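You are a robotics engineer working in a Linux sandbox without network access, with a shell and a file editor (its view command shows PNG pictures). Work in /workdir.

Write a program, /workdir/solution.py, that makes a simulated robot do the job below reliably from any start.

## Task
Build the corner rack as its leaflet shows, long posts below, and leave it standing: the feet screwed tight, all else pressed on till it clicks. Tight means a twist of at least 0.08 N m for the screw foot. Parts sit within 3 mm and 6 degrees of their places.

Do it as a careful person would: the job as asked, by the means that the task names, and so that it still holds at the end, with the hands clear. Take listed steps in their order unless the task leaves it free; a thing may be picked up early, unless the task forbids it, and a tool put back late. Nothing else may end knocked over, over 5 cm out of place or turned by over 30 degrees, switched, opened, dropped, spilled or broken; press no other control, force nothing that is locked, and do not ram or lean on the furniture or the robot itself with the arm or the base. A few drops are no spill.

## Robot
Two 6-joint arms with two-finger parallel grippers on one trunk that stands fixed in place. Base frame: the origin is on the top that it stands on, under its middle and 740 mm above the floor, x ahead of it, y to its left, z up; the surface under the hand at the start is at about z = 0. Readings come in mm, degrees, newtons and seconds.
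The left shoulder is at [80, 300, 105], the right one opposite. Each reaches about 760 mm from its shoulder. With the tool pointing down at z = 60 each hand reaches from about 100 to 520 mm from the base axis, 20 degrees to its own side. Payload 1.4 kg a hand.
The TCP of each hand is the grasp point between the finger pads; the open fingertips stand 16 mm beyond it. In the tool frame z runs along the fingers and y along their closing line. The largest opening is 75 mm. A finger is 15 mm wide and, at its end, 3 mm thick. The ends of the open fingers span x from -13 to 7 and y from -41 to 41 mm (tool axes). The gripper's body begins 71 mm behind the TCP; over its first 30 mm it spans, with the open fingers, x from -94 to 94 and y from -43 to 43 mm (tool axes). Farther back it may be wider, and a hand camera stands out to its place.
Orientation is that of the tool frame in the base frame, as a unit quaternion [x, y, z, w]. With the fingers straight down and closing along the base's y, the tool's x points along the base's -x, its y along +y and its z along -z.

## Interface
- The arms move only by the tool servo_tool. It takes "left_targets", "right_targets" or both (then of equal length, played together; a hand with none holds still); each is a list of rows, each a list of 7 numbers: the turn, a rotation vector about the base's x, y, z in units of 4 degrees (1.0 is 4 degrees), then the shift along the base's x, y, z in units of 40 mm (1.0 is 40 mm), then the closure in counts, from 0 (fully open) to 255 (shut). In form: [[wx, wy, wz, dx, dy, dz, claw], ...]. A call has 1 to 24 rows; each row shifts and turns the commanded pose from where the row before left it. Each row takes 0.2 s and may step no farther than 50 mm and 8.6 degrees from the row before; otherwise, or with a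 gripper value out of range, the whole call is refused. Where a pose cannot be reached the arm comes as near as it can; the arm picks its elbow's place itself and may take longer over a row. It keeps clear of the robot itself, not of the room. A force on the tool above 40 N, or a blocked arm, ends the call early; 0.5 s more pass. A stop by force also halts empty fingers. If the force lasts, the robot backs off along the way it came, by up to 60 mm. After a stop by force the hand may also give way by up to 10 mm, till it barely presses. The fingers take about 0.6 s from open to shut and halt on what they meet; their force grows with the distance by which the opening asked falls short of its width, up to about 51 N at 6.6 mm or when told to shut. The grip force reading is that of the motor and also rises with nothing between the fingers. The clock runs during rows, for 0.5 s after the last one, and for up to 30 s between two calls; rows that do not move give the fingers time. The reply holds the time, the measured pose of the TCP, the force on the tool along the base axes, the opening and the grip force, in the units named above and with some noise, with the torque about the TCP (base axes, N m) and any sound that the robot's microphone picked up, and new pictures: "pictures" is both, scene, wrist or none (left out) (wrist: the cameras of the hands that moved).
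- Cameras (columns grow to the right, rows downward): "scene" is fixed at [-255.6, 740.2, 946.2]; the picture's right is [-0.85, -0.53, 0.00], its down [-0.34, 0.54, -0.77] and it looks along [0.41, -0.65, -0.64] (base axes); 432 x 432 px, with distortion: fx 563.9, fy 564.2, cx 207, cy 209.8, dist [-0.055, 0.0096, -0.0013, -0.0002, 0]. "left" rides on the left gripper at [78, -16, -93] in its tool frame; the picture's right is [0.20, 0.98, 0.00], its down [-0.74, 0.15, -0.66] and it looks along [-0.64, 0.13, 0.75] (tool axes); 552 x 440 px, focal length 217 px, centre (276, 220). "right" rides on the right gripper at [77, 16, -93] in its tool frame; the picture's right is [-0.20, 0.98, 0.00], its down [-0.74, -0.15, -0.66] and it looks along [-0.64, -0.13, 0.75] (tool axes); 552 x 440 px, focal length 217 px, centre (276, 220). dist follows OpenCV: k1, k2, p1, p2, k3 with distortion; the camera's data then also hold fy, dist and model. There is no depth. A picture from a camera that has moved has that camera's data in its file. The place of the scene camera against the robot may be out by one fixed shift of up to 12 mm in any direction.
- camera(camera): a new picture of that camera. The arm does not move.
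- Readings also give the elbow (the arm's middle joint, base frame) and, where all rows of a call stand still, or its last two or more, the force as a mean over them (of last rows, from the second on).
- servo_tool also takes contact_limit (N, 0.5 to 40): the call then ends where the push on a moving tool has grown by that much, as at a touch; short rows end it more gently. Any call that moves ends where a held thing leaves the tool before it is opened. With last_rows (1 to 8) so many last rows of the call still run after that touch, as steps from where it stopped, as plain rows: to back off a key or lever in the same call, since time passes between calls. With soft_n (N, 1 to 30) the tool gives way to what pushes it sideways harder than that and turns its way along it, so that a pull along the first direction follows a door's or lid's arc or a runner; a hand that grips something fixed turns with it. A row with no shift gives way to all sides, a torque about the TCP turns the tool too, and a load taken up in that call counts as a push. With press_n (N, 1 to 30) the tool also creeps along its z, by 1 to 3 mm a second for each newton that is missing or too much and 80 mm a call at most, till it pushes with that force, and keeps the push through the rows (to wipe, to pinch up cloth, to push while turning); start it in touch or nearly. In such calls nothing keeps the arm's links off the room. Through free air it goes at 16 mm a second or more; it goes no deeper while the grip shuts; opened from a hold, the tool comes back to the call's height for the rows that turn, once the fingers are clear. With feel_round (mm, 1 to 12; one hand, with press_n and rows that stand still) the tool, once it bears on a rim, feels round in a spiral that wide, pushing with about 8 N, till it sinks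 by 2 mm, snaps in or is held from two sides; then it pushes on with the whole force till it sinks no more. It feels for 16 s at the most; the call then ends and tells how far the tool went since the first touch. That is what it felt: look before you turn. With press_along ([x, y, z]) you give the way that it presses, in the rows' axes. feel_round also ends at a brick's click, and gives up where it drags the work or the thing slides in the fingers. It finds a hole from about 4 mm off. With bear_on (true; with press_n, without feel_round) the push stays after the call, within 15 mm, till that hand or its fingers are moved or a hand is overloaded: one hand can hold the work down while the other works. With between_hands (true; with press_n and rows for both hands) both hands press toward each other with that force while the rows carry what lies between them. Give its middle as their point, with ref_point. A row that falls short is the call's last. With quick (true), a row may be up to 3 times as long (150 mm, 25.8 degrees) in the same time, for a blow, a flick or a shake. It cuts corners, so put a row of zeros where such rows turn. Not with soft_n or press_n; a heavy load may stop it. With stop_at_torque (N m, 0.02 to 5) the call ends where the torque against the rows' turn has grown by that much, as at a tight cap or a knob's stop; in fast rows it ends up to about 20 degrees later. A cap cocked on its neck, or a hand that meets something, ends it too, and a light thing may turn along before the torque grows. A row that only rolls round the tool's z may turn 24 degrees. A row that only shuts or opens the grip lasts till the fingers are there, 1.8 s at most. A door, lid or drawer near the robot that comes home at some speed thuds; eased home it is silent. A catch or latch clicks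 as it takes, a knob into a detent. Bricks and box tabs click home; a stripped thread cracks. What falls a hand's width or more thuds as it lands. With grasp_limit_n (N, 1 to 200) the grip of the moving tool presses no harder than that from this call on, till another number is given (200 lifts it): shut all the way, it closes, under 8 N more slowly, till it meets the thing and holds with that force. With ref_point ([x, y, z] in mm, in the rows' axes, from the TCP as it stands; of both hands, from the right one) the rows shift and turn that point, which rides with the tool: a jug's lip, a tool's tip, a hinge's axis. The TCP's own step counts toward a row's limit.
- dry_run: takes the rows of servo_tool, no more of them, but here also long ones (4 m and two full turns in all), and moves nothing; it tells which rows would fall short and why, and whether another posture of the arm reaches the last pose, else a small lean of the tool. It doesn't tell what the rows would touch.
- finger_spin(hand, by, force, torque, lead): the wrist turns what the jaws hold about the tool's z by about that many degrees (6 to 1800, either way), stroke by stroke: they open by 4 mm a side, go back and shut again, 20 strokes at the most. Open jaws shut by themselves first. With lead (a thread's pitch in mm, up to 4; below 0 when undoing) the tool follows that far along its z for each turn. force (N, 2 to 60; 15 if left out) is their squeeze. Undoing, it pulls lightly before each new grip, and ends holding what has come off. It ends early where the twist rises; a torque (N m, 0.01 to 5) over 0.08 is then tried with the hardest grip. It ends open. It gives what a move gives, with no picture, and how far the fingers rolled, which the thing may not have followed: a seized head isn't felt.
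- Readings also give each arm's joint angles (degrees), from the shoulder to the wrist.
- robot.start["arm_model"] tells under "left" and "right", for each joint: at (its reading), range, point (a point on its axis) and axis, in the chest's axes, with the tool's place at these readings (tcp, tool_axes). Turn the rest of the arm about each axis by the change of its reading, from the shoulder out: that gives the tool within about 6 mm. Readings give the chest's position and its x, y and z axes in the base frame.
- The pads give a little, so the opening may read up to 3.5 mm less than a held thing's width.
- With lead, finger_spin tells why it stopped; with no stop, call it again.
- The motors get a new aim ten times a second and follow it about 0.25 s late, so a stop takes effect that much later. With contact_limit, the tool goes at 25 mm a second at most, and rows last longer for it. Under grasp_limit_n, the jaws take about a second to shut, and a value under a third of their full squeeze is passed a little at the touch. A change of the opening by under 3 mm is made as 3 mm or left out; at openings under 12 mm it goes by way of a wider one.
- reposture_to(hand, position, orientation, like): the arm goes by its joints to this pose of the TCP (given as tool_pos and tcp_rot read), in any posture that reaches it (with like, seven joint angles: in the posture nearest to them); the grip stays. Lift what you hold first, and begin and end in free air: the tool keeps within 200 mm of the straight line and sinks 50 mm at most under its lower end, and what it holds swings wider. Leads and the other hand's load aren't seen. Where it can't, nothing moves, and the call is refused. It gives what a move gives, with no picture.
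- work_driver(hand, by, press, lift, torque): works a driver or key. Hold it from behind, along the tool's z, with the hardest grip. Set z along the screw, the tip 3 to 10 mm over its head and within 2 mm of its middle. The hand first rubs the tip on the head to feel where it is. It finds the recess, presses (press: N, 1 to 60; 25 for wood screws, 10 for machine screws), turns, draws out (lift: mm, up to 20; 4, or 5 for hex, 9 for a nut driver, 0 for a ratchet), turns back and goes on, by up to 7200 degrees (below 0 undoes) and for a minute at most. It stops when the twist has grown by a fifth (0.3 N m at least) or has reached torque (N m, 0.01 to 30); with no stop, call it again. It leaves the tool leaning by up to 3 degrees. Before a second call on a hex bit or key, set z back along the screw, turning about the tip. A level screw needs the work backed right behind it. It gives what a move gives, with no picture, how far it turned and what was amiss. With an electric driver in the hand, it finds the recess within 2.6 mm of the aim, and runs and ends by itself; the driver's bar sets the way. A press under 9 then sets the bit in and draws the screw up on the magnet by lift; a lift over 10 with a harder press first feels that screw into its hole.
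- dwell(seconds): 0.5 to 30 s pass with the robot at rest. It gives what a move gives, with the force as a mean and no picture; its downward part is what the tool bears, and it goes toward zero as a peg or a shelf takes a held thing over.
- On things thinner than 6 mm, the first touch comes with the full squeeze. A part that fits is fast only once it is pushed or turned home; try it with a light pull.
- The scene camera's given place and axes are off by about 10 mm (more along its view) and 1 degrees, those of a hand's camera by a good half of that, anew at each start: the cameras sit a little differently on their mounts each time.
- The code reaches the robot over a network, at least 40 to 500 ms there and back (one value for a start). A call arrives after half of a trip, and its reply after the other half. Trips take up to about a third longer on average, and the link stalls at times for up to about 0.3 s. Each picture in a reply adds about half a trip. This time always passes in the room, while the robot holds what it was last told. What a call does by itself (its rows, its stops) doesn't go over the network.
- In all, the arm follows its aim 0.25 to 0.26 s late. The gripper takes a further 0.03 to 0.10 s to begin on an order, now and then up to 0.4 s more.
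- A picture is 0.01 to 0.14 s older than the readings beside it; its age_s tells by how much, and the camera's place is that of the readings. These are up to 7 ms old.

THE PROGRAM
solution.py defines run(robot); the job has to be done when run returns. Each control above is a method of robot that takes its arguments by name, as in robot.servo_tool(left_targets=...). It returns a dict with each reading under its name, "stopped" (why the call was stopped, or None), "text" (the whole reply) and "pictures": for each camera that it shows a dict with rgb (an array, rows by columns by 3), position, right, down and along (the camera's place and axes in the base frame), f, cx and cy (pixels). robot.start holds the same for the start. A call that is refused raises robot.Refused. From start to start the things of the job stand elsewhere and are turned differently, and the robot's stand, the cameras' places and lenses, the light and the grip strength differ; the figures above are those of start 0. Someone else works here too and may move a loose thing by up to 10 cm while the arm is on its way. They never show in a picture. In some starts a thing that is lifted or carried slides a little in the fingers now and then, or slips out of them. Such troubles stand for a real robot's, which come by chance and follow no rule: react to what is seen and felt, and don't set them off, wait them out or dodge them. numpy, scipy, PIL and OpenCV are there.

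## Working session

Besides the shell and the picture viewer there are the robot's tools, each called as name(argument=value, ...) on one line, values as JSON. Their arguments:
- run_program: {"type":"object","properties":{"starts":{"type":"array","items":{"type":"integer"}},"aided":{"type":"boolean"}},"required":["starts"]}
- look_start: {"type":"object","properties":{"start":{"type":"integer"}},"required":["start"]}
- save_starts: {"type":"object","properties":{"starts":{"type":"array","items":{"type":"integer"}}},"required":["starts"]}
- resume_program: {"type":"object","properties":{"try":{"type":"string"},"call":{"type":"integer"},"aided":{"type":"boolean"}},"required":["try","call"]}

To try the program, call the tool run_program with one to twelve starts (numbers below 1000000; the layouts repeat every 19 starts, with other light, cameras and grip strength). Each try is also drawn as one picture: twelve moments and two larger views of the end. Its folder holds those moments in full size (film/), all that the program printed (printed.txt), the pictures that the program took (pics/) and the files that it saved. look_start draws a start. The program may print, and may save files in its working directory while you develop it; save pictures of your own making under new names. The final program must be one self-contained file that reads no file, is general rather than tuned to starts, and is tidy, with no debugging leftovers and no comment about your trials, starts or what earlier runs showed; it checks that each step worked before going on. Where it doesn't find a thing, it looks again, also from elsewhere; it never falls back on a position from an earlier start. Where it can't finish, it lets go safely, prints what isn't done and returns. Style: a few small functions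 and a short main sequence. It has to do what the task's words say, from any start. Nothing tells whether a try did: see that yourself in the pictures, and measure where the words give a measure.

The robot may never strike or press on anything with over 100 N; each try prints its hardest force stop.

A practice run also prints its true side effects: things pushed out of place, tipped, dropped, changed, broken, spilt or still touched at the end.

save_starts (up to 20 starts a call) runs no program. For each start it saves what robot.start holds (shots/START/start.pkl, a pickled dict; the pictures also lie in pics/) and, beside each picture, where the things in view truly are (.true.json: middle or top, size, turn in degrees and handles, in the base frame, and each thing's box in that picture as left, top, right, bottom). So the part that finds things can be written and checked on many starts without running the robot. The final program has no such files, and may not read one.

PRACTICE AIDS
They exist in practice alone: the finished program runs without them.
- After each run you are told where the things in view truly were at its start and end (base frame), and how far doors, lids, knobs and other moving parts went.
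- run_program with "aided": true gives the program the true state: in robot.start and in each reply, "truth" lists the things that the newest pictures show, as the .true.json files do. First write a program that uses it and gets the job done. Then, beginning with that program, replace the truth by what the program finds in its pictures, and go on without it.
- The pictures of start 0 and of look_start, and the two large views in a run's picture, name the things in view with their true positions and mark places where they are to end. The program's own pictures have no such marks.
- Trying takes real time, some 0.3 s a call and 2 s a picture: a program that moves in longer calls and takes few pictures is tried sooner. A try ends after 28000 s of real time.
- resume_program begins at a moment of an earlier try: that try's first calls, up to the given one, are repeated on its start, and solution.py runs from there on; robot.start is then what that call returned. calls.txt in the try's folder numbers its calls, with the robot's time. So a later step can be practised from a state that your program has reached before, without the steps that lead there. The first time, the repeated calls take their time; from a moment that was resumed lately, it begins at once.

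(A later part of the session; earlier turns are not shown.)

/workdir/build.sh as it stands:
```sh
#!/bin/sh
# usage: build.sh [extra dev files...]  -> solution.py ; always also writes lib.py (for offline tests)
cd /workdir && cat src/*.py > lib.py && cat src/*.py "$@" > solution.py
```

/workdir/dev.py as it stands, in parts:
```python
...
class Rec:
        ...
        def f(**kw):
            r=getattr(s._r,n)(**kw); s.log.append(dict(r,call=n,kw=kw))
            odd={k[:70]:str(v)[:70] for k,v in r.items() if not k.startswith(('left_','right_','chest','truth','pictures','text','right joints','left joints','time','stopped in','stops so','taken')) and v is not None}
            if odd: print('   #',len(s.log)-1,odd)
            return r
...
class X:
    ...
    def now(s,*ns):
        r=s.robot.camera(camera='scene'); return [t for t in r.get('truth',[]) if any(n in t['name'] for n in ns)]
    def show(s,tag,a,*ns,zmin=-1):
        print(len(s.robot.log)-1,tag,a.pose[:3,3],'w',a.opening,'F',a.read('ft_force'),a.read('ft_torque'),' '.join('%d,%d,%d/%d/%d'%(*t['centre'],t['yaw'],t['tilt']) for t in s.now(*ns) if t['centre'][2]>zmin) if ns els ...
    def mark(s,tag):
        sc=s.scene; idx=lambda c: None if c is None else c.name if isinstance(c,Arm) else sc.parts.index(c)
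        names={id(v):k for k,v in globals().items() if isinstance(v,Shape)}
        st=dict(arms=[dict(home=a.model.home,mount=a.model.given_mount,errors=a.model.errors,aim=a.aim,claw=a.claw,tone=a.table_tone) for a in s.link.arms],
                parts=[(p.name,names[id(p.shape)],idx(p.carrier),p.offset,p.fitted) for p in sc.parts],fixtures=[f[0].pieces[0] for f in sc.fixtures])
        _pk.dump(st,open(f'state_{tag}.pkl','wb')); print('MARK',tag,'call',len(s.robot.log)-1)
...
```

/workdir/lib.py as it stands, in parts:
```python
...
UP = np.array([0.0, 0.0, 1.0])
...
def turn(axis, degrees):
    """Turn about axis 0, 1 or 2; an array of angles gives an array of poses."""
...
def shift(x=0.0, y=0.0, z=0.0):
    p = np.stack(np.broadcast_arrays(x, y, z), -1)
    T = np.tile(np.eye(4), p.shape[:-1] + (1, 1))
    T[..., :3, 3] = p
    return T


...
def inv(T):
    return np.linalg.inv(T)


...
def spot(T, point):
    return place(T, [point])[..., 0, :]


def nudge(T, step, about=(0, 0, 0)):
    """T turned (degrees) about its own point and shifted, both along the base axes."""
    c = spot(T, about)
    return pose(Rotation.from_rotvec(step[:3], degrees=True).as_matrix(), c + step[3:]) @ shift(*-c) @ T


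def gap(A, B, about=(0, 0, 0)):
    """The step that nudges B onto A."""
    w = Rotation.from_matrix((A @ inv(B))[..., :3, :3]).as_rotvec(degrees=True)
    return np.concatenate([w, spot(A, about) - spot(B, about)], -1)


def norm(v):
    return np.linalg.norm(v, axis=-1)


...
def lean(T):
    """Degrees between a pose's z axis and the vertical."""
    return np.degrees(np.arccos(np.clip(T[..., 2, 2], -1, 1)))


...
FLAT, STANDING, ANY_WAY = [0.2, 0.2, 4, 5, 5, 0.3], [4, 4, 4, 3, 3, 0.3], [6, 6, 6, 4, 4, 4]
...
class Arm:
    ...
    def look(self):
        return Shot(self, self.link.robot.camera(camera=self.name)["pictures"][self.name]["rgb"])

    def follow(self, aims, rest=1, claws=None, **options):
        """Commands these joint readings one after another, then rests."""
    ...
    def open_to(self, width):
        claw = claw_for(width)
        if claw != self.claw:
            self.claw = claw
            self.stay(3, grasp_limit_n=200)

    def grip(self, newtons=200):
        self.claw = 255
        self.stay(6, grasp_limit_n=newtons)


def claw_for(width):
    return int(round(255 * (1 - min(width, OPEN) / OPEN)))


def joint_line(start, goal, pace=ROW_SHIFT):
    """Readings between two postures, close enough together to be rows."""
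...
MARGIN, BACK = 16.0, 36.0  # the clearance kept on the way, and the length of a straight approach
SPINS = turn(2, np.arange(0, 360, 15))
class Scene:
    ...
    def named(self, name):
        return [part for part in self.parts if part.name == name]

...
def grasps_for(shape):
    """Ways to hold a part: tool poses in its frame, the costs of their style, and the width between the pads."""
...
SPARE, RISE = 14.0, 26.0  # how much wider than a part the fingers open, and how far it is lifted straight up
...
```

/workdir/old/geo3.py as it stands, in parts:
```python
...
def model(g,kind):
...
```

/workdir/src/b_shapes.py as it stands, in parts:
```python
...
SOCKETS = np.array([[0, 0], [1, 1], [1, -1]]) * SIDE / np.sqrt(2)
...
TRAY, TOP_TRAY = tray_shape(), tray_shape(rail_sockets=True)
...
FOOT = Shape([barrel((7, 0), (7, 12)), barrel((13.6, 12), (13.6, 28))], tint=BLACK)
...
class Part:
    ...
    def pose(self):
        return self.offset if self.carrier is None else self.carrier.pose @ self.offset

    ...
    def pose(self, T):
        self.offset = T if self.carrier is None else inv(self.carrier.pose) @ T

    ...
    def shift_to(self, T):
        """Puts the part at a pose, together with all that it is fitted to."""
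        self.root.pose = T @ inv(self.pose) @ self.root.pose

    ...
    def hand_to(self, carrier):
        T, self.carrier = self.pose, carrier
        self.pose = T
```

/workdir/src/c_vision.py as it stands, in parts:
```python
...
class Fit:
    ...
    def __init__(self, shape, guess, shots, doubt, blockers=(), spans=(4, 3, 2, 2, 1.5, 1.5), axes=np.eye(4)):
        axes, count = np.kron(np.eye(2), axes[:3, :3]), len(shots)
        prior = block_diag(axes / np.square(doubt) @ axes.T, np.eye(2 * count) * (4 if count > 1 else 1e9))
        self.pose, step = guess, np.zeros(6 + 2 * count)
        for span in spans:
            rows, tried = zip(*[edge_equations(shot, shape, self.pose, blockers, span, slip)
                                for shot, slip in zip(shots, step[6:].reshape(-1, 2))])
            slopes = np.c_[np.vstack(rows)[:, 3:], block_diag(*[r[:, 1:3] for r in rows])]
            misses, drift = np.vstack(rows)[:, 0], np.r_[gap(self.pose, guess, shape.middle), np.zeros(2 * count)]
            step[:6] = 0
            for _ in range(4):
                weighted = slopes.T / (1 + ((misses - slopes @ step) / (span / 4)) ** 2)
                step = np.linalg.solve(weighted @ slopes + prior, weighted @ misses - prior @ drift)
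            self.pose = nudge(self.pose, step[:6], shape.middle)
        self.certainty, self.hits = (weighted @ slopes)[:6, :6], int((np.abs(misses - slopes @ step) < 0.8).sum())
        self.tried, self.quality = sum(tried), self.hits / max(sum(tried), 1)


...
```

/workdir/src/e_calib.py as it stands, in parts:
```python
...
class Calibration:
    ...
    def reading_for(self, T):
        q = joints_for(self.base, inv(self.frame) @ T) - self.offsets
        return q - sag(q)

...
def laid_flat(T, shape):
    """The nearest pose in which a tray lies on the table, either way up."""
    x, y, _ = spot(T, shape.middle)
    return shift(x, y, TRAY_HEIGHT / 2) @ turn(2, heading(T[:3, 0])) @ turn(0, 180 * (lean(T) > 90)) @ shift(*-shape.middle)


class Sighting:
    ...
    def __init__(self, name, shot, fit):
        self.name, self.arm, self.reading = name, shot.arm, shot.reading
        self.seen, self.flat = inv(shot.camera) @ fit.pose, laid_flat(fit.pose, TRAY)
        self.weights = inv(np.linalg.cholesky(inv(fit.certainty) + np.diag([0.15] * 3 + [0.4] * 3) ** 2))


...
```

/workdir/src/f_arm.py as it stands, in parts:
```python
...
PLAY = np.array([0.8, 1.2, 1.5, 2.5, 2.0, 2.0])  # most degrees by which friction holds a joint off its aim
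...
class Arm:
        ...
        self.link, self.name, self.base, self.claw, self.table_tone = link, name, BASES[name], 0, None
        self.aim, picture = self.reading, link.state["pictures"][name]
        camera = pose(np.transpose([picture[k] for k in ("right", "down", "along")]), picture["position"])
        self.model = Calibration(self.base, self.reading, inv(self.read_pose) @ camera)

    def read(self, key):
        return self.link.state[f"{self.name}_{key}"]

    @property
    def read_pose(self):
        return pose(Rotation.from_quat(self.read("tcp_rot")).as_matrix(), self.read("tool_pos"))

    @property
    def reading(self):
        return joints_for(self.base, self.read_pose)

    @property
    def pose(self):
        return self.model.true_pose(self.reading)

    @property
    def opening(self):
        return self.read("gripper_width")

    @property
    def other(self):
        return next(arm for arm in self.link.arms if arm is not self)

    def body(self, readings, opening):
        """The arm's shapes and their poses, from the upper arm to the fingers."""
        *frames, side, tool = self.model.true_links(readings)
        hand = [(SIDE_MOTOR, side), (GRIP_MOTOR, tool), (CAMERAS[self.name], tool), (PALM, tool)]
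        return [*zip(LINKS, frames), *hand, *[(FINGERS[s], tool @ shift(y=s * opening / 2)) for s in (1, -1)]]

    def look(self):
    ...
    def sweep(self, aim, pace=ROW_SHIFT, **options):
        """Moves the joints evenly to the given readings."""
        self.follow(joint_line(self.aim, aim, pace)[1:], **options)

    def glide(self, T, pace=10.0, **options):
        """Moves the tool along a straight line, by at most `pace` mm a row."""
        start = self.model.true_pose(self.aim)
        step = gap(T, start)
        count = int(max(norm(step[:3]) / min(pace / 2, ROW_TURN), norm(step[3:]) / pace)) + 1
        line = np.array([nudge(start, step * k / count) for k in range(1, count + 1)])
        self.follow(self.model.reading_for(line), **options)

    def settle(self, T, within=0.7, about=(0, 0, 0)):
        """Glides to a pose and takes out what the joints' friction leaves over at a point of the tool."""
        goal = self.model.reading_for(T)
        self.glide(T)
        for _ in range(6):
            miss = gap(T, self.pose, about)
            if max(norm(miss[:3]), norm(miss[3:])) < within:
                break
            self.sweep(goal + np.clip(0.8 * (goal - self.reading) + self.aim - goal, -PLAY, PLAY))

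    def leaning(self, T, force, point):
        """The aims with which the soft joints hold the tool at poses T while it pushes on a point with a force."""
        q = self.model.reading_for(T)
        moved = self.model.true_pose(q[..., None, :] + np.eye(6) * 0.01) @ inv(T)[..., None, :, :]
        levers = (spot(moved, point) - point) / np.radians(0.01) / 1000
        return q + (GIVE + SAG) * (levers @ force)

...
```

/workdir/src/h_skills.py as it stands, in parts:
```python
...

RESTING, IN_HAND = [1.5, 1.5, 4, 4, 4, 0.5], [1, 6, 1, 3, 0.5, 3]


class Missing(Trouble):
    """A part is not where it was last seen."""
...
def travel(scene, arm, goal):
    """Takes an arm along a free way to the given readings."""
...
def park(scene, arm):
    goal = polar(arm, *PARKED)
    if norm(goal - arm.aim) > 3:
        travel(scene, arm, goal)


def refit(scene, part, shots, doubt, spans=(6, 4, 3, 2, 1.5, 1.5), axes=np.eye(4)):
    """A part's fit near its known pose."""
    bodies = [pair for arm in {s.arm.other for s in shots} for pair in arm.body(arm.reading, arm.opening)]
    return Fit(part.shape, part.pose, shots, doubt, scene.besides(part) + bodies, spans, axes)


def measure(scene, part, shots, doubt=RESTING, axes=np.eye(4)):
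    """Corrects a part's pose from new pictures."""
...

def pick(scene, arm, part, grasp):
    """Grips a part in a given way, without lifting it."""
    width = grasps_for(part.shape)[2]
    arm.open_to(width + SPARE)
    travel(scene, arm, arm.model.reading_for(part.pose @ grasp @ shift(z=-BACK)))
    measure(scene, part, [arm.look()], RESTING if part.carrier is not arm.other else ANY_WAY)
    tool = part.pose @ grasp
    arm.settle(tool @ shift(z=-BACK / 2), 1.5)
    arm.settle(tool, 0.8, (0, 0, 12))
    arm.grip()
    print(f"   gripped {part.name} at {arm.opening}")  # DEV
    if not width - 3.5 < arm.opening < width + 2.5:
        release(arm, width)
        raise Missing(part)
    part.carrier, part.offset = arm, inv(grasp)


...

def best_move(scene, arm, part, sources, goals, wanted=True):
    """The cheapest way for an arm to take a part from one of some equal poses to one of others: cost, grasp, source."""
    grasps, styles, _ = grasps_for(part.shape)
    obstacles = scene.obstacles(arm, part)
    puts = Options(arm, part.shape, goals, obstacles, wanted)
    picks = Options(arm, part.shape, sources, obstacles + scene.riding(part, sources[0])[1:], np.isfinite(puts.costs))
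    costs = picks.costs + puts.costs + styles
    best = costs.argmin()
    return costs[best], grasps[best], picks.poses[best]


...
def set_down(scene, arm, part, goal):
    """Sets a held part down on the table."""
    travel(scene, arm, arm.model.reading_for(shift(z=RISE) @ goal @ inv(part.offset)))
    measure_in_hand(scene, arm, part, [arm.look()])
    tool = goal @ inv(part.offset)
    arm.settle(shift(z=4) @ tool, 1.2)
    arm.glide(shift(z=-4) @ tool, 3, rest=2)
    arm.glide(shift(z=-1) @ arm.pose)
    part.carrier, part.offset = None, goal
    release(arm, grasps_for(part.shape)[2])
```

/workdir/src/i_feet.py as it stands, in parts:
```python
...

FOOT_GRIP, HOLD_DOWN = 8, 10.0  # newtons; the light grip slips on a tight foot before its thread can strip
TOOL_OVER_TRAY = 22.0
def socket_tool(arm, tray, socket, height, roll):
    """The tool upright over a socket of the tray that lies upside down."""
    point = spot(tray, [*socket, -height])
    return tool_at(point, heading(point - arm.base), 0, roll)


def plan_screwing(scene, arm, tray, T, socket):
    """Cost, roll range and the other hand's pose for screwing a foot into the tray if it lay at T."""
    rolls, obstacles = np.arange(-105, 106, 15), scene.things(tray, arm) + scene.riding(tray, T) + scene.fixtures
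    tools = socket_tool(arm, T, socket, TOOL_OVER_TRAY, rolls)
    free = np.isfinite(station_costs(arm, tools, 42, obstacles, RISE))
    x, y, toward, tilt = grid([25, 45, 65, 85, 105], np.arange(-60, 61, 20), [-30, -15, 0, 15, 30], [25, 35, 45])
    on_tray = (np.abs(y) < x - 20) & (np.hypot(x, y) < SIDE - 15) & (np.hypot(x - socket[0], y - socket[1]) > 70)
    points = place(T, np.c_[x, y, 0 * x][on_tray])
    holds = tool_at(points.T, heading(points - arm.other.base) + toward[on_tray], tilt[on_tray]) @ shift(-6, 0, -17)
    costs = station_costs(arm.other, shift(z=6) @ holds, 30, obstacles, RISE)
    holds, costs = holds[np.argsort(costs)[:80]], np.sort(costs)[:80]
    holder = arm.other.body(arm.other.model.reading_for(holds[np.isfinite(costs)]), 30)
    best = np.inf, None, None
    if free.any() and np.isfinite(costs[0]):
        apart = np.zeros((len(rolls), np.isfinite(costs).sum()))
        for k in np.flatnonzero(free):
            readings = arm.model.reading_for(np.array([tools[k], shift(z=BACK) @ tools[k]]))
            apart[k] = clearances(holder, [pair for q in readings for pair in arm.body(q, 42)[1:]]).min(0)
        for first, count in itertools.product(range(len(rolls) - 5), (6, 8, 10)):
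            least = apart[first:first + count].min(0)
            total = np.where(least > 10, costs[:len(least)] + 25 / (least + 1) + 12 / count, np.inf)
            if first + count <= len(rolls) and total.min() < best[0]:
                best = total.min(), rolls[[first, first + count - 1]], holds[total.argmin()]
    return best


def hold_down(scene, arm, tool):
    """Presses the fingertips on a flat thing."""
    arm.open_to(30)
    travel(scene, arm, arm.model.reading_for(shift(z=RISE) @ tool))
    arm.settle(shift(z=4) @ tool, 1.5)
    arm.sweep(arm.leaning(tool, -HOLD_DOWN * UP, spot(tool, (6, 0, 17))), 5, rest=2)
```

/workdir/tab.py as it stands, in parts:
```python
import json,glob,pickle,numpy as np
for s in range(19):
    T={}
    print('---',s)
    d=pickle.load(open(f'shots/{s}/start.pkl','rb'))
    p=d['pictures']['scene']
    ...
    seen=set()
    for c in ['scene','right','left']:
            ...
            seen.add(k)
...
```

```bash
cd /workdir && cat dev.py x3.py off.py st.py lg.py
```

```text
# ======== DEV
import pickle as _pk, time as _t, traceback as _tb
np.set_printoptions(precision=1,suppress=True,linewidth=200)
class Rec:
    def __init__(s,robot):
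        s._r=robot; s.start=robot.start; s.Refused=robot.Refused; s.log=[dict(robot.start,call='start',kw={})]
    def __getattr__(s,n):
        def f(**kw):
            r=getattr(s._r,n)(**kw); s.log.append(dict(r,call=n,kw=kw))
            odd={k[:70]:str(v)[:70] for k,v in r.items() if not k.startswith(('left_','right_','chest','truth','pictures','text','right joints','left joints','time','stopped in','stops so','taken')) and v is not None}
            if odd: print('   #',len(s.log)-1,odd)
            return r
        return f
    def save(s): _pk.dump(s.log,open('log.pkl','wb'))
def run(robot):
    robot=Rec(robot); t0=_t.time()
    try: experiment(robot)
    except Exception: print(_tb.format_exc()[-1500:])
    print('calls',len(robot.log),'real %.0f'%(_t.time()-t0)); robot.save()
class X:
    def __init__(s,robot):
        s.robot=robot
        if 'STATE' in globals():
            s.link=Link(robot); s.L,s.R=s.link.arms; s.scene=restore(s.link,STATE)
        else: s.link=Link(robot); s.L,s.R=s.link.arms; s.scene=first_stock(s.link)
    def now(s,*ns):
        r=s.robot.camera(camera='scene'); return [t for t in r.get('truth',[]) if any(n in t['name'] for n in ns)]
    def show(s,tag,a,*ns,zmin=-1):
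        print(len(s.robot.log)-1,tag,a.pose[:3,3],'w',a.opening,'F',a.read('ft_force'),a.read('ft_torque'),' '.join('%d,%d,%d/%d/%d'%(*t['centre'],t['yaw'],t['tilt']) for t in s.now(*ns) if t['centre'][2]>zmin) if ns else '')
    def mark(s,tag):
        sc=s.scene; idx=lambda c: None if c is None else c.name if isinstance(c,Arm) else sc.parts.index(c)
        names={id(v):k for k,v in globals().items() if isinstance(v,Shape)}
        st=dict(arms=[dict(home=a.model.home,mount=a.model.given_mount,errors=a.model.errors,aim=a.aim,claw=a.claw,tone=a.table_tone) for a in s.link.arms],
                parts=[(p.name,names[id(p.shape)],idx(p.carrier),p.offset,p.fitted) for p in sc.parts],fixtures=[f[0].pieces[0] for f in sc.fixtures])
        _pk.dump(st,open(f'state_{tag}.pkl','wb')); print('MARK',tag,'call',len(s.robot.log)-1)
def restore(link,st):
    for a,d in zip(link.arms,st['arms']):
        a.model=Calibration(a.base,d['home'],d['mount'],d['errors']); a.aim,a.claw,a.table_tone=d['aim'],d['claw'],d['tone']
    sc=Scene(link.arms); sc.fixtures=[solid(c) for c in st['fixtures']]
    for n,sh,c,T,f in st['parts']: sc.parts.append(Part(n,globals()[sh],T)); sc.parts[-1].fitted=f
    for p,(n,sh,c,T,f) in zip(sc.parts,st['parts']): p.carrier=None if c is None else [a for a in link.arms if a.name==c][0] if isinstance(c,str) else sc.parts[c]
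    return sc
def experiment(robot):
    x=X(robot); L,R,sc=x.L,x.R,x.scene; tray,=sc.named('grey tray'); x.mark('stock')
    order=sorted(SOCKETS,key=lambda c:norm(spot(tray.pose,[*c,0])-R.base))
    for n,socket in enumerate(order):
        t0=_t.time(); cost,rolls,hold=plan_screwing(sc,R,tray,tray.pose,socket); print('plan',cost,rolls,hold is not None and (hold[:3,3],lean(hold)),_t.time()-t0)
        seat=tray.pose@shift(*socket,12)@turn(0,180); G=grasps_for(FOOT)[0]
        foot=[f for f in sc.named('foot') if f.carrier is not tray][0]
        cost,grasp,src=best_move(sc,R,foot,foot.pose@SPINS,seat@SPINS,G[:,2,2]<-.999); foot.pose=src
        pick(sc,R,foot,grasp); lift(R)
        hold_down(sc,L,hold); x.show('hold',L)
        at=lambda h,roll: socket_tool(R,tray.pose,socket,h,roll)
        travel(sc,R,R.model.reading_for(at(34+12,rolls[0]))); s=[R.look()]; measure(sc,tray,s); measure_in_hand(sc,R,foot,s)
        off=spot(foot.offset,(0,0,0)); print('peg',off)
        R.settle(at(off[2]+4,rolls[0])@shift(-off[0],-off[1]),.5,off); x.show('above',R,'foot',zmin=30)
        p=spot(tray.pose,[*socket,0])
        R.sweep(R.leaning(at(off[2]-2,rolls[0])@shift(-off[0],-off[1]),-3*UP,p),2,rest=3); h=R.pose[2,3]-30; x.show('press',R,'foot',zmin=30)
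        foot.hand_to(tray); foot.pose=seat; foot.fitted=True
        line=np.linspace(*rolls,int(np.ptp(rolls)/8)+2); total=0; k=0; g=[6,10,6][n]; extra=0
        while True:
            R.follow(R.leaning(at(h,line),-3*UP*(k<2),p),rest=2); lag=R.aim-R.reading; total+=np.ptp(rolls); k+=1
            if total>1900 or k<4: print(k,total,'g',g,R.read('grip_force'),'lag %.2f'%lag[5],R.read('ft_torque')[2],R.opening,' '.join('%d/%d'%(t['centre'][2],t['yaw']) for t in x.now('foot','grey') if norm(t['centre'][:2]-p[:2])<9 or 'grey' in t['name']))
            if total>2500:
                extra+=1
                if n<2 and extra>1 or extra>7: break
                if n==2: g=[8,12,16,22,30,40,60][extra-1]
            h=TOOL_OVER_TRAY; R.claw=255
            back=R.model.reading_for(at(h,line[::-1])); aims=[R.aim]*2+list(joint_line(R.aim,back[0],12)[1:])+list(back)
            R.follow(aims,rest=6,claws=[claw_for(38)]*len(aims),grasp_limit_n=g)
        release(R,27); L.glide(shift(z=RISE)@hold); park(sc,L); x.mark(f'foot{n}')
"""offline helpers: rebuild arms/shots from a logged run"""
import os,pickle,time,numpy as np,cv2
from lib import *
from lg import *
np.set_printoptions(precision=1,suppress=True,linewidth=200)
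class FR:
    def __init__(s,L): s.start=L[0]
def shots_of(L,upto=None,link=None,arms=None):
    if link is None:
        link=Link(FR(L)); arms=link.arms
    out=[]
    for k,r in enumerate(L[:upto]):
        if 'left_tool_pos' in r: link.state=r
        if k:
            for a in arms:
                p=(r.get('pictures') or {}).get(a.name)
                if p is not None:
                    s=Shot(a,p['rgb']); s.k=k; s.truth=r.get('truth'); out.append(s)
    return link,arms,out
def truth_of(L,upto=None):
    T={}
    for r in L[:upto]:
        for t in r.get('truth') or []:
            T.setdefault((t['name'],tuple(t['centre'])),t)
    return list(T.values())
def setup(run,start,n=29):
    L=ld(run,start); link,arms,shots=shots_of(L)
    S=[[s for s in shots if s.arm is a][:len(SURVEY[a.name])] if run>9 else [s for s in shots if s.arm is a] for a in arms]
    for a,ss in zip(arms,S): a.table_tone=table_tone(ss)
    f=f'cache/{run}_{start}.pkl'
    if not os.path.exists(f):
        sightings=[Sighting(n,s,f) for ss in S for s in ss for n,f in trays_in(s).items()]
        trays=calibrate(arms,sightings,[fingertip_pixels(ss) for ss in S])
        pickle.dump(([a.model.errors for a in arms],trays),open(f,'wb'))
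    errs,trays=pickle.load(open(f,'rb'))
    for a,e in zip(arms,errs): a.model=a.model.with_errors(e)
    for s in shots: s.locate()
    return L,arms,S,shots,trays
def draw(shot,items,sc=2,crop=None,flip=True):
    im=cv2.resize(shot.rgb,None,fx=sc,fy=sc,interpolation=cv2.INTER_CUBIC)
    for pts,col in items:
        for p in (np.asarray(pts).reshape(-1,2)+.5)*sc-.5:
            if 0<=p[0]<im.shape[1]-1 and 0<=p[1]<im.shape[0]-1: im[int(round(p[1])),int(round(p[0]))]=col
    if crop is not None:
        c,h=crop; im=np.pad(im,((h*sc,h*sc),(h*sc,h*sc),(0,0))); x,y=(np.clip(c,0,[551,439])*sc).astype(int); im=im[y:y+2*h*sc,x:x+2*h*sc]
    return im[::-1,::-1] if flip else im
SETS=(0,2,4,6,8,11,12,14,16,17)
def true_block(tr):
    f=np.array([t['centre'] for t in tr if 'foot' in t['name']]); yaw=[t['yaw'] for t in tr if 'foot' in t['name']][0]+90
    return shift(*f.mean(0)[:2])@turn(2,yaw)@shift(105)
def offline_scene(st,run=9):
    L,arms,S,shots,trays=setup(run,st); sc=Scene(arms); sc.fixtures=find_fixtures(S[0]+S[1],trays); link=arms[0].link
    link.state=dict(link.state)
    for a in arms: put(a,polar(a,*PARKED))
    return sc,arms,trays,S,L
def put(a,q):
    T=links(a.base,q)[-1]; a.link.state[a.name+'_tool_pos']=T[:3,3]; a.link.state[a.name+'_tcp_rot']=Rotation.from_matrix(T[:3,:3]).as_quat(); a.aim=q
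def from_state(run,start,tag):
    import lib
    L=ld(run,start); link=Link(FR(L)); link.state=dict(link.state)
    st=pickle.load(open(f'runs/{run:03d}_start{start}/state_{tag}.pkl','rb'))
    src=open('dev.py').read(); ns=dict(vars(lib)); exec(src[src.index('def restore'):],ns)
    sc=ns['restore'](link,st)
    for a in link.arms: put(a,a.aim)
    return sc,link.arms,L
# usage: st.py runs/NNN_startS tag  -> state.py (embedded state for resume_program)
import sys,base64
open('state.py','w').write("import base64\nSTATE=_pk.loads(base64.b64decode(%r))\n"%base64.b64encode(open(f'{sys.argv[1]}/state_{sys.argv[2]}.pkl','rb').read()))
import pickle,sys,numpy as np
from PIL import Image, ImageDraw
def load(run):
    import glob
    return pickle.load(open(glob.glob(f'runs/{int(run):03d}_*/log.pkl')[0],'rb'))
def montage(ims,out,cols=3,sc=1,labels=None):
    ims=[Image.fromarray(np.ascontiguousarray(i)) for i in ims]
    ims=[i.resize((int(i.width*sc),int(i.height*sc)),Image.LANCZOS) for i in ims]
    w=max(i.width for i in ims);h=max(i.height for i in ims)
    W=Image.new('RGB',(w*cols,h*((len(ims)+cols-1)//cols)))
    for k,i in enumerate(ims):
        if labels: ImageDraw.Draw(i).text((3,3),str(labels[k]),fill=(255,255,0))
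        W.paste(i,(w*(k%cols),h*(k//cols)))
    W.save(out)
def ld(run,s):
    return pickle.load(open(f'runs/{int(run):03d}_start{s}/log.pkl','rb'))
```

View /workdir/start0/pics/000_scene.png

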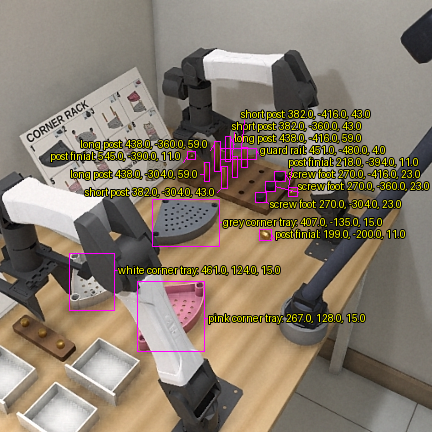

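```bash
cd /workdir && cat runs/020_start1/printed.txt | head -70; ls runs; ls v | tail -20; nproc; free -m
```

```text
MARK stock call 62
plan 4.131996368062765 [-30  45] (array([ 282.6, -117.2,   47.4]), np.float64(145.0)) 0.5067296028137207
   measure foot q0.67 h47 [ 0.6  0.2 -0.6 -0.3 -1.2 -0.1]
   gripped foot at 25.8
79 hold [ 280.8 -114.5   44.9] w 30.4 F [0.5, -1.2, 10.4] [0.02, -0.06, 0.15] 
   measure grey tray q0.94 h254 [-0.3  0.3  0.1 -1.1  0.6 -0.1]
   measure foot q0.53 h40 [ 0.1 -0.1  0.   0.5  0.7 -0.4]
peg [-0.8  0.2 34.4]
83 above [ 295.6 -271.2   69.1] w 25.8 F [0.7, 0.2, -0.2] [0.02, 0.01, 0.01] 297,-269,50/-128/180
85 press [ 298.2 -270.4   63.2] w 25.8 F [0.6, 0.4, 3.4] [0.01, 0.01, -0.03] 299,-268,44/-127/180
1 75 g 6 53.1 lag 0.57 0.07 25.8 15/97 43/159
2 150 g 6 6.2 lag 0.72 0.02 27.4 15/97 43/85
3 225 g 6 8.3 lag 0.67 0.05 27.0 15/97 42/11
26 1950 g 6 6.7 lag 0.69 0.04 27.0 15/96 34/118
27 2025 g 6 8.7 lag 0.89 0.05 26.6 15/96 33/44
28 2100 g 6 6.4 lag 0.67 0.03 27.0 15/96 33/-30
29 2175 g 6 9.4 lag 1.07 0.06 27.0 15/96 32/-104
30 2250 g 6 9.8 lag 1.22 0.08 26.6 15/96 32/-177
31 2325 g 6 4.4 lag 1.41 0.16 26.6 15/96 32/159
32 2400 g 6 4.4 lag 1.52 0.13 26.6 15/96 32/159
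   # 161 {'stopped': 'stopped in row 13 (right hand): the held thing left the tool; the comm'}
Traceback (most recent call last):
  File "solution.py", line 1394, in run
    try: experiment(robot)
         ~~~~~~~~~~^^^^^^^
  File "solution.py", line 1439, in experiment
    R.follow(R.leaning(at(h,line),-3*UP*(k<2),p),rest=2); lag=R.aim-R.reading; total+=np.ptp(rolls); k+=1
    ~~~~~~~~^^^^^^^^^^^^^^^^^^^^^^^^^^^^^^^^^^^^^^^^^^^^
  File "solution.py", line 898, in follow
    raise Stopped(stopped)
<run_path>.Stopped: stopped in row 13 (right hand): the held thing left the tool; the commanded pose is now the measured one

calls 162 real 311
002_start1
003_start0
004_start0
005_start0
006_start0
007_start0
008_start1
008_start2
008_start3
009_start0
009_start11
009_start12
009_start14
009_start16
009_start17
009_start2
009_start4
009_start6
009_start8
010_start0
011_start0
012_start0
013_start0
014_start0
015_start0
016_start0
017_start0
018_start0
019_start1
020_start1
m.png
s0.png
s1.png
s10.png
s11.png
s12.png
s13.png
s14.png
s15.png
s16.png
s17.png
s18.png
s2.png
s3.png
s4.png
s5.png
s6.png
s7.png
s8.png
s9.png
2
               total        used        free      shared  buff/cache   available
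Mem:            3984         325        3558          13         322        3659
Swap:              0           0           0
```

```bash
cd /workdir && python3 - <<'EOF'
import re
def sub(path,old,new,cnt=1):
    s=open(path).read(); assert s.count(old)>=1,(path,old[:50]); open(path,'w').write(s.replace(old,new,cnt))
# Fit weights
sub('src/c_vision.py','''        self.tried, self.quality = sum(tried), self.hits / max(sum(tried), 1)
''','''        self.quality = self.hits / max(sum(tried), 1)

    @property
    def weights(self):
        """The matrix that turns a step away from this fit into misses of unit spread."""
        return inv(np.linalg.cholesky(inv(self.certainty + 1e-4 * np.eye(6)) + np.diag([0.15] * 3 + [0.4] * 3) ** 2))
''')
sub('src/e_calib.py','''        self.seen, self.flat = inv(shot.camera) @ fit.pose, laid_flat(fit.pose, TRAY)
        self.weights = inv(np.linalg.cholesky(inv(fit.certainty) + np.diag([0.15] * 3 + [0.4] * 3) ** 2))
''','''        self.seen, self.flat, self.weights = inv(shot.camera) @ fit.pose, laid_flat(fit.pose, TRAY), fit.weights
''')
s=open('src/f_arm.py').read()
a=s.index('    def settle('); b=s.index('    def leaning(')
s=s[:a]+'''    @property
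    def lead(self):
        """By how much weight and friction hold the joints off their aims."""
        return np.clip(self.aim - self.reading, -PLAY, PLAY)

    def creep(self, T):
        """Moves the tool from where it truly is to a pose nearby."""
        self.sweep(self.model.reading_for(T) + self.lead, 4)

    def settle(self, T, within=0.7, about=(0, 0, 0)):
        """Brings the tool to a pose and takes out what the joints' friction leaves over at a point of it."""
        if norm(gap(T, self.pose, about)) > 10:
            self.glide(T)
        for _ in range(7):
            if norm(gap(T, self.pose, about).reshape(2, 3)).max() < within:
                break
            self.creep(T)

'''+s[b:]
open('src/f_arm.py','w').write(s)
EOF
grep -n "tried" src/*.py t_find.py | head; cat t_find.py | head -30; python3 tab.py 2>/dev/null | head -30
```

```text
src/c_vision.py:96:    """Rows of an edge point's miss, its normal and its derivatives by a nudge; and the number of points tried."""
src/c_vision.py:117:            rows, tried = zip(*[edge_equations(shot, shape, self.pose, blockers, span, slip)
src/c_vision.py:127:        self.quality = self.hits / max(sum(tried), 1)
src/d_find.py:33:        tried = np.tile(poses, (16, 1, 1))
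src/d_find.py:34:        tried[:, :3, :3] = Rotation.from_rotvec(steps[:, :3], degrees=True).as_matrix() @ tried[:, :3, :3]
src/d_find.py:35:        tried[:, :3, 3] += steps[:, 3:]
src/d_find.py:36:        scores = score(tried).reshape(16, -1)
src/d_find.py:37:        poses = tried.reshape(16, -1, 4, 4)[scores.argmax(0), np.arange(len(poses))]
from off import *
import sys
def err(tr,n,shape,T):
    c=spot(T,(5.5,0,25) if shape is RAIL else shape.middle); t=min([t for t in tr if n in t['name']],key=lambda t:norm(c-t['centre'])); return c-t['centre'],t
for st in map(int,sys.argv[1:]):
    L,arms,S,shots,trays=setup(9,st); tr=truth_of(L); sh=S[1]; t0=time.time()
    fx=find_fixtures(sh+S[0],trays); o=f'{st} wall {fx[0][0].pieces[0][:,1].max()} leaf {fx[1][0].pieces[0].min(0)[:2]}'
    b=find_block(sh); o+=f' block {gap(b.pose,true_block(tr))[2:5]} q{b.quality:.2f} {time.time()-t0:.0f}s\n  '
    known=[(BLOCK,b.pose)]+[(TRAY,T) for T in trays.values()]
    row=[(n,shape,b.pose@shift(BLOCK_ROWS[n],y,z)) for n,shape,z in(('foot',FOOT,9),('short post',SHORT_POST,5),('long post',LONG_POST,5)) for y in BLOCK_COLUMNS]
    for n,shape,T in row:
        bl=known+[(s_,T_) for _,s_,T_ in row if T_ is not T]
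        f=Fit(shape,T,best_views(sh,shape,T,bl,4),STANDING,bl,(7,5,4,3,2,1.5)); e,t=err(tr,n,shape,f.pose); o+=f'{norm(e):.1f}/{f.quality:.2f}/{lean(f.pose):.0f}({t["tilt"]%180}) '; known.append((shape,f.pose))
    cloud=Cloud(sh,BRASS,(120,-590,1),(600,60,62),known+fx[:2]); o+=f' cloud {time.time()-t0:.0f}s\n'
    out=[]
    for n,shape in [('rail',RAIL)]+[('finial',FINIAL)]*3:
        o+=str([round(float(Fit(shape,T,best_views(sh,shape,T,known,4),ANY_WAY,known).quality),2) for T in cloud.search(shape)]) if n=='rail' else ''
        f=find_loose(shape,cloud,sh,known)
        if f is None: o+=f'   {n} NONE\n'; continue
        e,t=err(tr,n,shape,f.pose); o+=f'   {n} {t["centre"]} e{e} q{f.quality:.2f} h{f.hits} tilt {lean(f.pose):.0f}({t["tilt"]}) yaw {(heading(f.pose[:3,2])-t["yaw"])%360:.0f}\n'
        cloud.remove(shape,f.pose); known.append((shape,f.pose))
    pickle.dump([(T) for s_,T in known],open(f'cache/known{st}.pkl','wb'))
    print(o+f'   {time.time()-t0:.0f}s',flush=True)
--- 0
cam [-255.6  740.2  946.2] [ 0.4094 -0.6536 -0.6366] 563.9 (432, 432, 3) 217.0 217.0 (440, 552, 3) [0.1, 0.0, 105.0] [396.7, 296.5, 117.0]
   grey corner tray [((407, -135, 15), 70, 180)]
   guard rail [((451, -480, 4), 177, 71)]
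   long post [((438, -304, 59), -90, 0), ((438, -360, 59), -90, 0), ((438, -416, 59), -90, 0)]
   pink corner tray [((267, 128, 15), -95, 0)]
   post finial [((545, -390, 11), 137, 90), ((199, -200, 11), -10, 90), ((218, -394, 11), -96, 90)]
   screw foot [((270, -304, 23), -90, 180), ((270, -360, 23), -90, 180), ((270, -416, 23), -90, 180)]
   short post [((382, -304, 43), -90, 0), ((382, -360, 43), -90, 0), ((382, -416, 43), -90, 0)]
   white corner tray [((461, 124, 15), -92, 0)]
--- 1
cam [ 33.6 509.7 860.1] [ 0.1939 -0.6131 -0.7658] 463.6 (432, 432, 3) 217.0 217.0 (440, 552, 3) [0.1, 0.1, 105.0] [396.6, 296.4, 116.9]
   drawer knob [((380, 270, 20), -90, 0)]
   grey corner tray [((314, -177, 15), 96, 180)]
   guard rail [((451, -183, 4), 65, 72)]
   long post [((376, -383, 59), -97, 0), ((369, -439, 59), -97, 0), ((362, -495, 59), -97, 0)]
   pink corner tray [((175, 57, 15), -92, 0)]
   post finial [((451, -352, 11), 156, 90), ((544, -459, 11), -67, 90)]
   screw foot [((209, -363, 23), -97, 180), ((202, -419, 23), -97, 180), ((195, -474, 23), -97, 180)]
   short post [((320, -377, 43), -97, 0), ((313, -432, 43), -97, 0), ((307, -488, 43), -97, 0)]
   white corner tray [((404, 62, 15), 96, 0)]
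--- 2
cam [  79.6  177.5 1040.8] [ 0.1437 -0.2559 -0.956 ] 437.6 (432, 432, 3) 217.0 217.0 (440, 552, 3) [0.0, 0.0, 104.9] [396.5, 296.8, 116.5]
   grey corner tray [((365, -65, 15), 86, 180)]
   guard rail [((515, -363, 15), -144, 43)]
   long post [((438, -254, 59), -90, 0), ((438, -310, 59), -90, 0), ((438, -366, 59), -90, 0)]
   pink corner tray [((209, 153, 15), 168, 0)]
   post finial [((215, -210, 11), 80, 90), ((244, -46, 11), 124, 90), ((322, -437, 11), -102, 90)]
   screw foot [((270, -254, 23), -90, 180), ((270, -310, 23), -90, 180), ((270, -366, 23), -90, 180)]
   short post [((382, -254, 43), -90, 0), ((382, -310, 43), -90, 0), ((382, -366, 43), -90, 0)]
```

```bash
cd /workdir && python3 - <<'EOF'
s=open('src/h_skills.py').read()
a=s.index('def pick('); b=s.index('def best_move(')
s=s[:a]+'''def measure_together(scene, arm, part, tray, shots):
    """Corrects the poses of a held part and of the tray that it goes to. The other hand's camera may be a little out."""
    things, doubts = (part, tray), np.r_[IN_HAND, 1, 1, 4, 4, 4, 2, 1, 1, 1, 2.5, 2.5, 2.5]
    fits = [(k, shot, refit(scene, thing, [shot], ANY_WAY)) for k, thing in enumerate(things) for shot in shots]
    print("   together", part.name, [(k, s.arm.name[0], round(f.quality, 2), f.hits) for k, s, f in fits])  # DEV
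    fits = [(k, shot, fit) for k, shot, fit in fits if fit.quality > 0.4 and fit.hits > 20]
    for k, thing in enumerate(things):
        if not any(k == seen for seen, _, _ in fits):
            raise Missing(thing)
    axes, guesses = np.kron(np.eye(2), arm.pose[:3, :3]), [thing.pose for thing in things]
    pinch = spot(inv(part.pose), arm.pose[:3, 3])

    def unpack(x):
        held, base, slip = (x * doubts).reshape(3, 6)
        return [nudge(guesses[0], axes @ held, pinch), nudge(guesses[1], base, TRAY.middle)], nudge(np.eye(4), slip, arm.pose[:3, 3])

    def misses(x):
        poses, slip = unpack(x)
        return np.concatenate([x] + [fit.weights @ gap(fit.pose, poses[k] if shot.arm is arm else slip @ poses[k], things[k].shape.middle)
                                     for k, shot, fit in fits])

    solution = least_squares(misses, np.zeros(18), loss="soft_l1", f_scale=2.5)
    print("      ", solution.x * doubts, round(solution.cost, 1))  # DEV
    for thing, T in zip(things, unpack(solution.x)[0]):
        thing.shift_to(T)


def pick(scene, arm, part, grasp, width):
    """Grips a part in a given way, without lifting it."""
    arm.open_to(width + SPARE)
    travel(scene, arm, arm.model.reading_for(part.pose @ grasp @ shift(z=-BACK)))
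    measure(scene, part, [arm.look()], RESTING if part.carrier is not arm.other else ANY_WAY)
    tool = part.pose @ grasp
    arm.settle(tool @ shift(z=-BACK / 2), 1.5)
    arm.settle(tool, 0.9, (0, 0, 12))
    arm.grip()
    print(f"   gripped {part.name} at {arm.opening}")  # DEV
    if not width - 3.5 < arm.opening < width + 2.5:
        release(arm)
        raise Missing(part)
    part.carrier, part.offset, part.fitted = arm, inv(grasp), False


def lift(arm):
    arm.glide(shift(z=RISE) @ arm.pose, 7)


def release(arm):
    """Opens the fingers and backs the hand off along them."""
    tool = arm.pose
    arm.open_to(arm.opening + SPARE)
    arm.glide(tool @ shift(z=-BACK))


def lower(arm, part, seat, point):
    """Brings a point of a held part down on the line to its seat, till it rests on the socket's lead-in."""
    for height, within in ((PEG + 3, 0.6), (PEG + 0.5, 0.8)):
        arm.settle(shift(z=height) @ seat @ inv(part.offset), within, spot(part.offset, point))
    arm.creep(shift(z=PEG - 4) @ seat @ inv(part.offset))


'''+s[b:]
s=s.replace("    release(arm, grasps_for(part.shape)[2])","    release(arm)")
s=s.replace("RESTING, IN_HAND = [1.5, 1.5, 4, 4, 4, 0.5], [1, 6, 1, 3, 0.5, 3]","RESTING, IN_HAND = [1.5, 1.5, 4, 4, 4, 0.5], [1, 6, 1, 3, 0.5, 3]\nPEG = 12.0  # how deep every part sits in its socket")
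open('src/h_skills.py','w').write(s)

s=open('src/i_feet.py').read()
s=s.replace("for first, count in itertools.product(range(len(rolls) - 5), (6, 8, 10)):","for first, count in itertools.product(range(len(rolls) - 5), (6, 8, 10, 12, 14)):")
s=s.replace("25 / (least + 1) + 12 / count","25 / (least + 1) + 40 / count")
s=s.replace("FOOT_GRIP, HOLD_DOWN = 8, 10.0","FOOT_GRIP, HOLD_DOWN = 9, 10.0")
s+='''

def stroke(arm, tools, push):
    """Turns the gripped foot through these poses. Returns by how many degrees it holds the wrist back."""
    try:
        arm.follow(arm.leaning(tools, -push * UP, tools[0, :3, 3]), rest=2, quick=True)
    except Stopped as stop:
        if "left the tool" not in str(stop):
            raise
        return np.nan
    return (arm.aim - arm.reading)[5]


def regrip(arm, tools, newtons):
    """Opens the fingers, goes back through these poses and grips anew."""
    back = arm.model.reading_for(tools)
    aims = [arm.aim] * 2 + list(joint_line(arm.aim, back[0], 12)[1:]) + list(back[1:])
    arm.follow(aims, rest=6, claws=[claw_for(40)] * len(aims), grasp_limit_n=newtons, quick=True)
'''
open('src/i_feet.py','w').write(s)
EOF
cat > x3.py <<'EOF'
def experiment(robot):
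    x=X(robot); L,R,sc=x.L,x.R,x.scene; tray,=sc.named('grey tray'); x.mark('stock')
    order=sorted(SOCKETS,key=lambda c:norm(spot(tray.pose,[*c,0])-R.base))
    for n,socket in enumerate(order):
        t0=_t.time(); cost,rolls,hold=plan_screwing(sc,R,tray,tray.pose,socket); print('plan',cost,rolls,hold is not None and (hold[:3,3],lean(hold)),'T',x.link.state['time'])
        G=grasps_for(FOOT)[0]; seat=lambda: tray.pose@shift(*socket,12)@turn(0,180)
        foot=[f for f in sc.named('foot') if f.carrier is not tray][0]
        cost,grasp,src=best_move(sc,R,foot,foot.pose@SPINS,seat()@SPINS,G[:,2,2]<-.999); foot.pose=src
        pick(sc,R,foot,grasp,27.2); lift(R)
        hold_down(sc,L,hold)
        at=lambda h,roll: socket_tool(R,tray.pose,socket,h,roll)
        travel(sc,R,R.model.reading_for(at(34+12,rolls[0]))); measure_together(sc,R,foot,tray,[R.look(),L.look()])
        held=at(0,rolls[0])@foot.offset; goal=min(seat()@turn(2,np.arange(0,360,2)),key=lambda T:norm(gap(T,held)[:3]))
        lower(R,foot,goal,(0,0,0)); x.show('low',R,'foot',zmin=30); print('   socket',spot(goal,(0,0,0)))
        h=R.pose[2,3]-30; foot.hand_to(tray); foot.pose=goal; foot.fitted=True
        line=np.linspace(*rolls,int(np.ptp(rolls)/15)+1); total=0; k=0; g=9; extra=0; out=''
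        while True:
            lag=stroke(R,at(h,line),3*(k<2)); total+=np.ptp(rolls); k+=1
            out+=' | %d g%d %.2f %.2f w%.1f '%(total,g,lag,R.read('ft_torque')[2],R.opening)+' '.join('%d/%d'%(t['centre'][2],t['yaw']) for t in x.now('foot','grey') if norm(t['centre'][:2]-goal[:2,3])<9 or 'grey' in t['name'] and extra>1)
            if total>2500:
                extra+=1
                if (n<2 or not STRIP) and extra>1 or extra>7: break
                if n==2 and STRIP: g=[12,16,22,30,40,60,9][extra-1]
            h=TOOL_OVER_TRAY; regrip(R,at(h,line[::-1]),g)
        print(out)
        release(R); L.glide(shift(z=RISE)@hold); park(sc,L); x.mark(f'foot{n}')
STRIP=True
EOF
./build.sh dev.py x3.py
```

```text
(no output)
```

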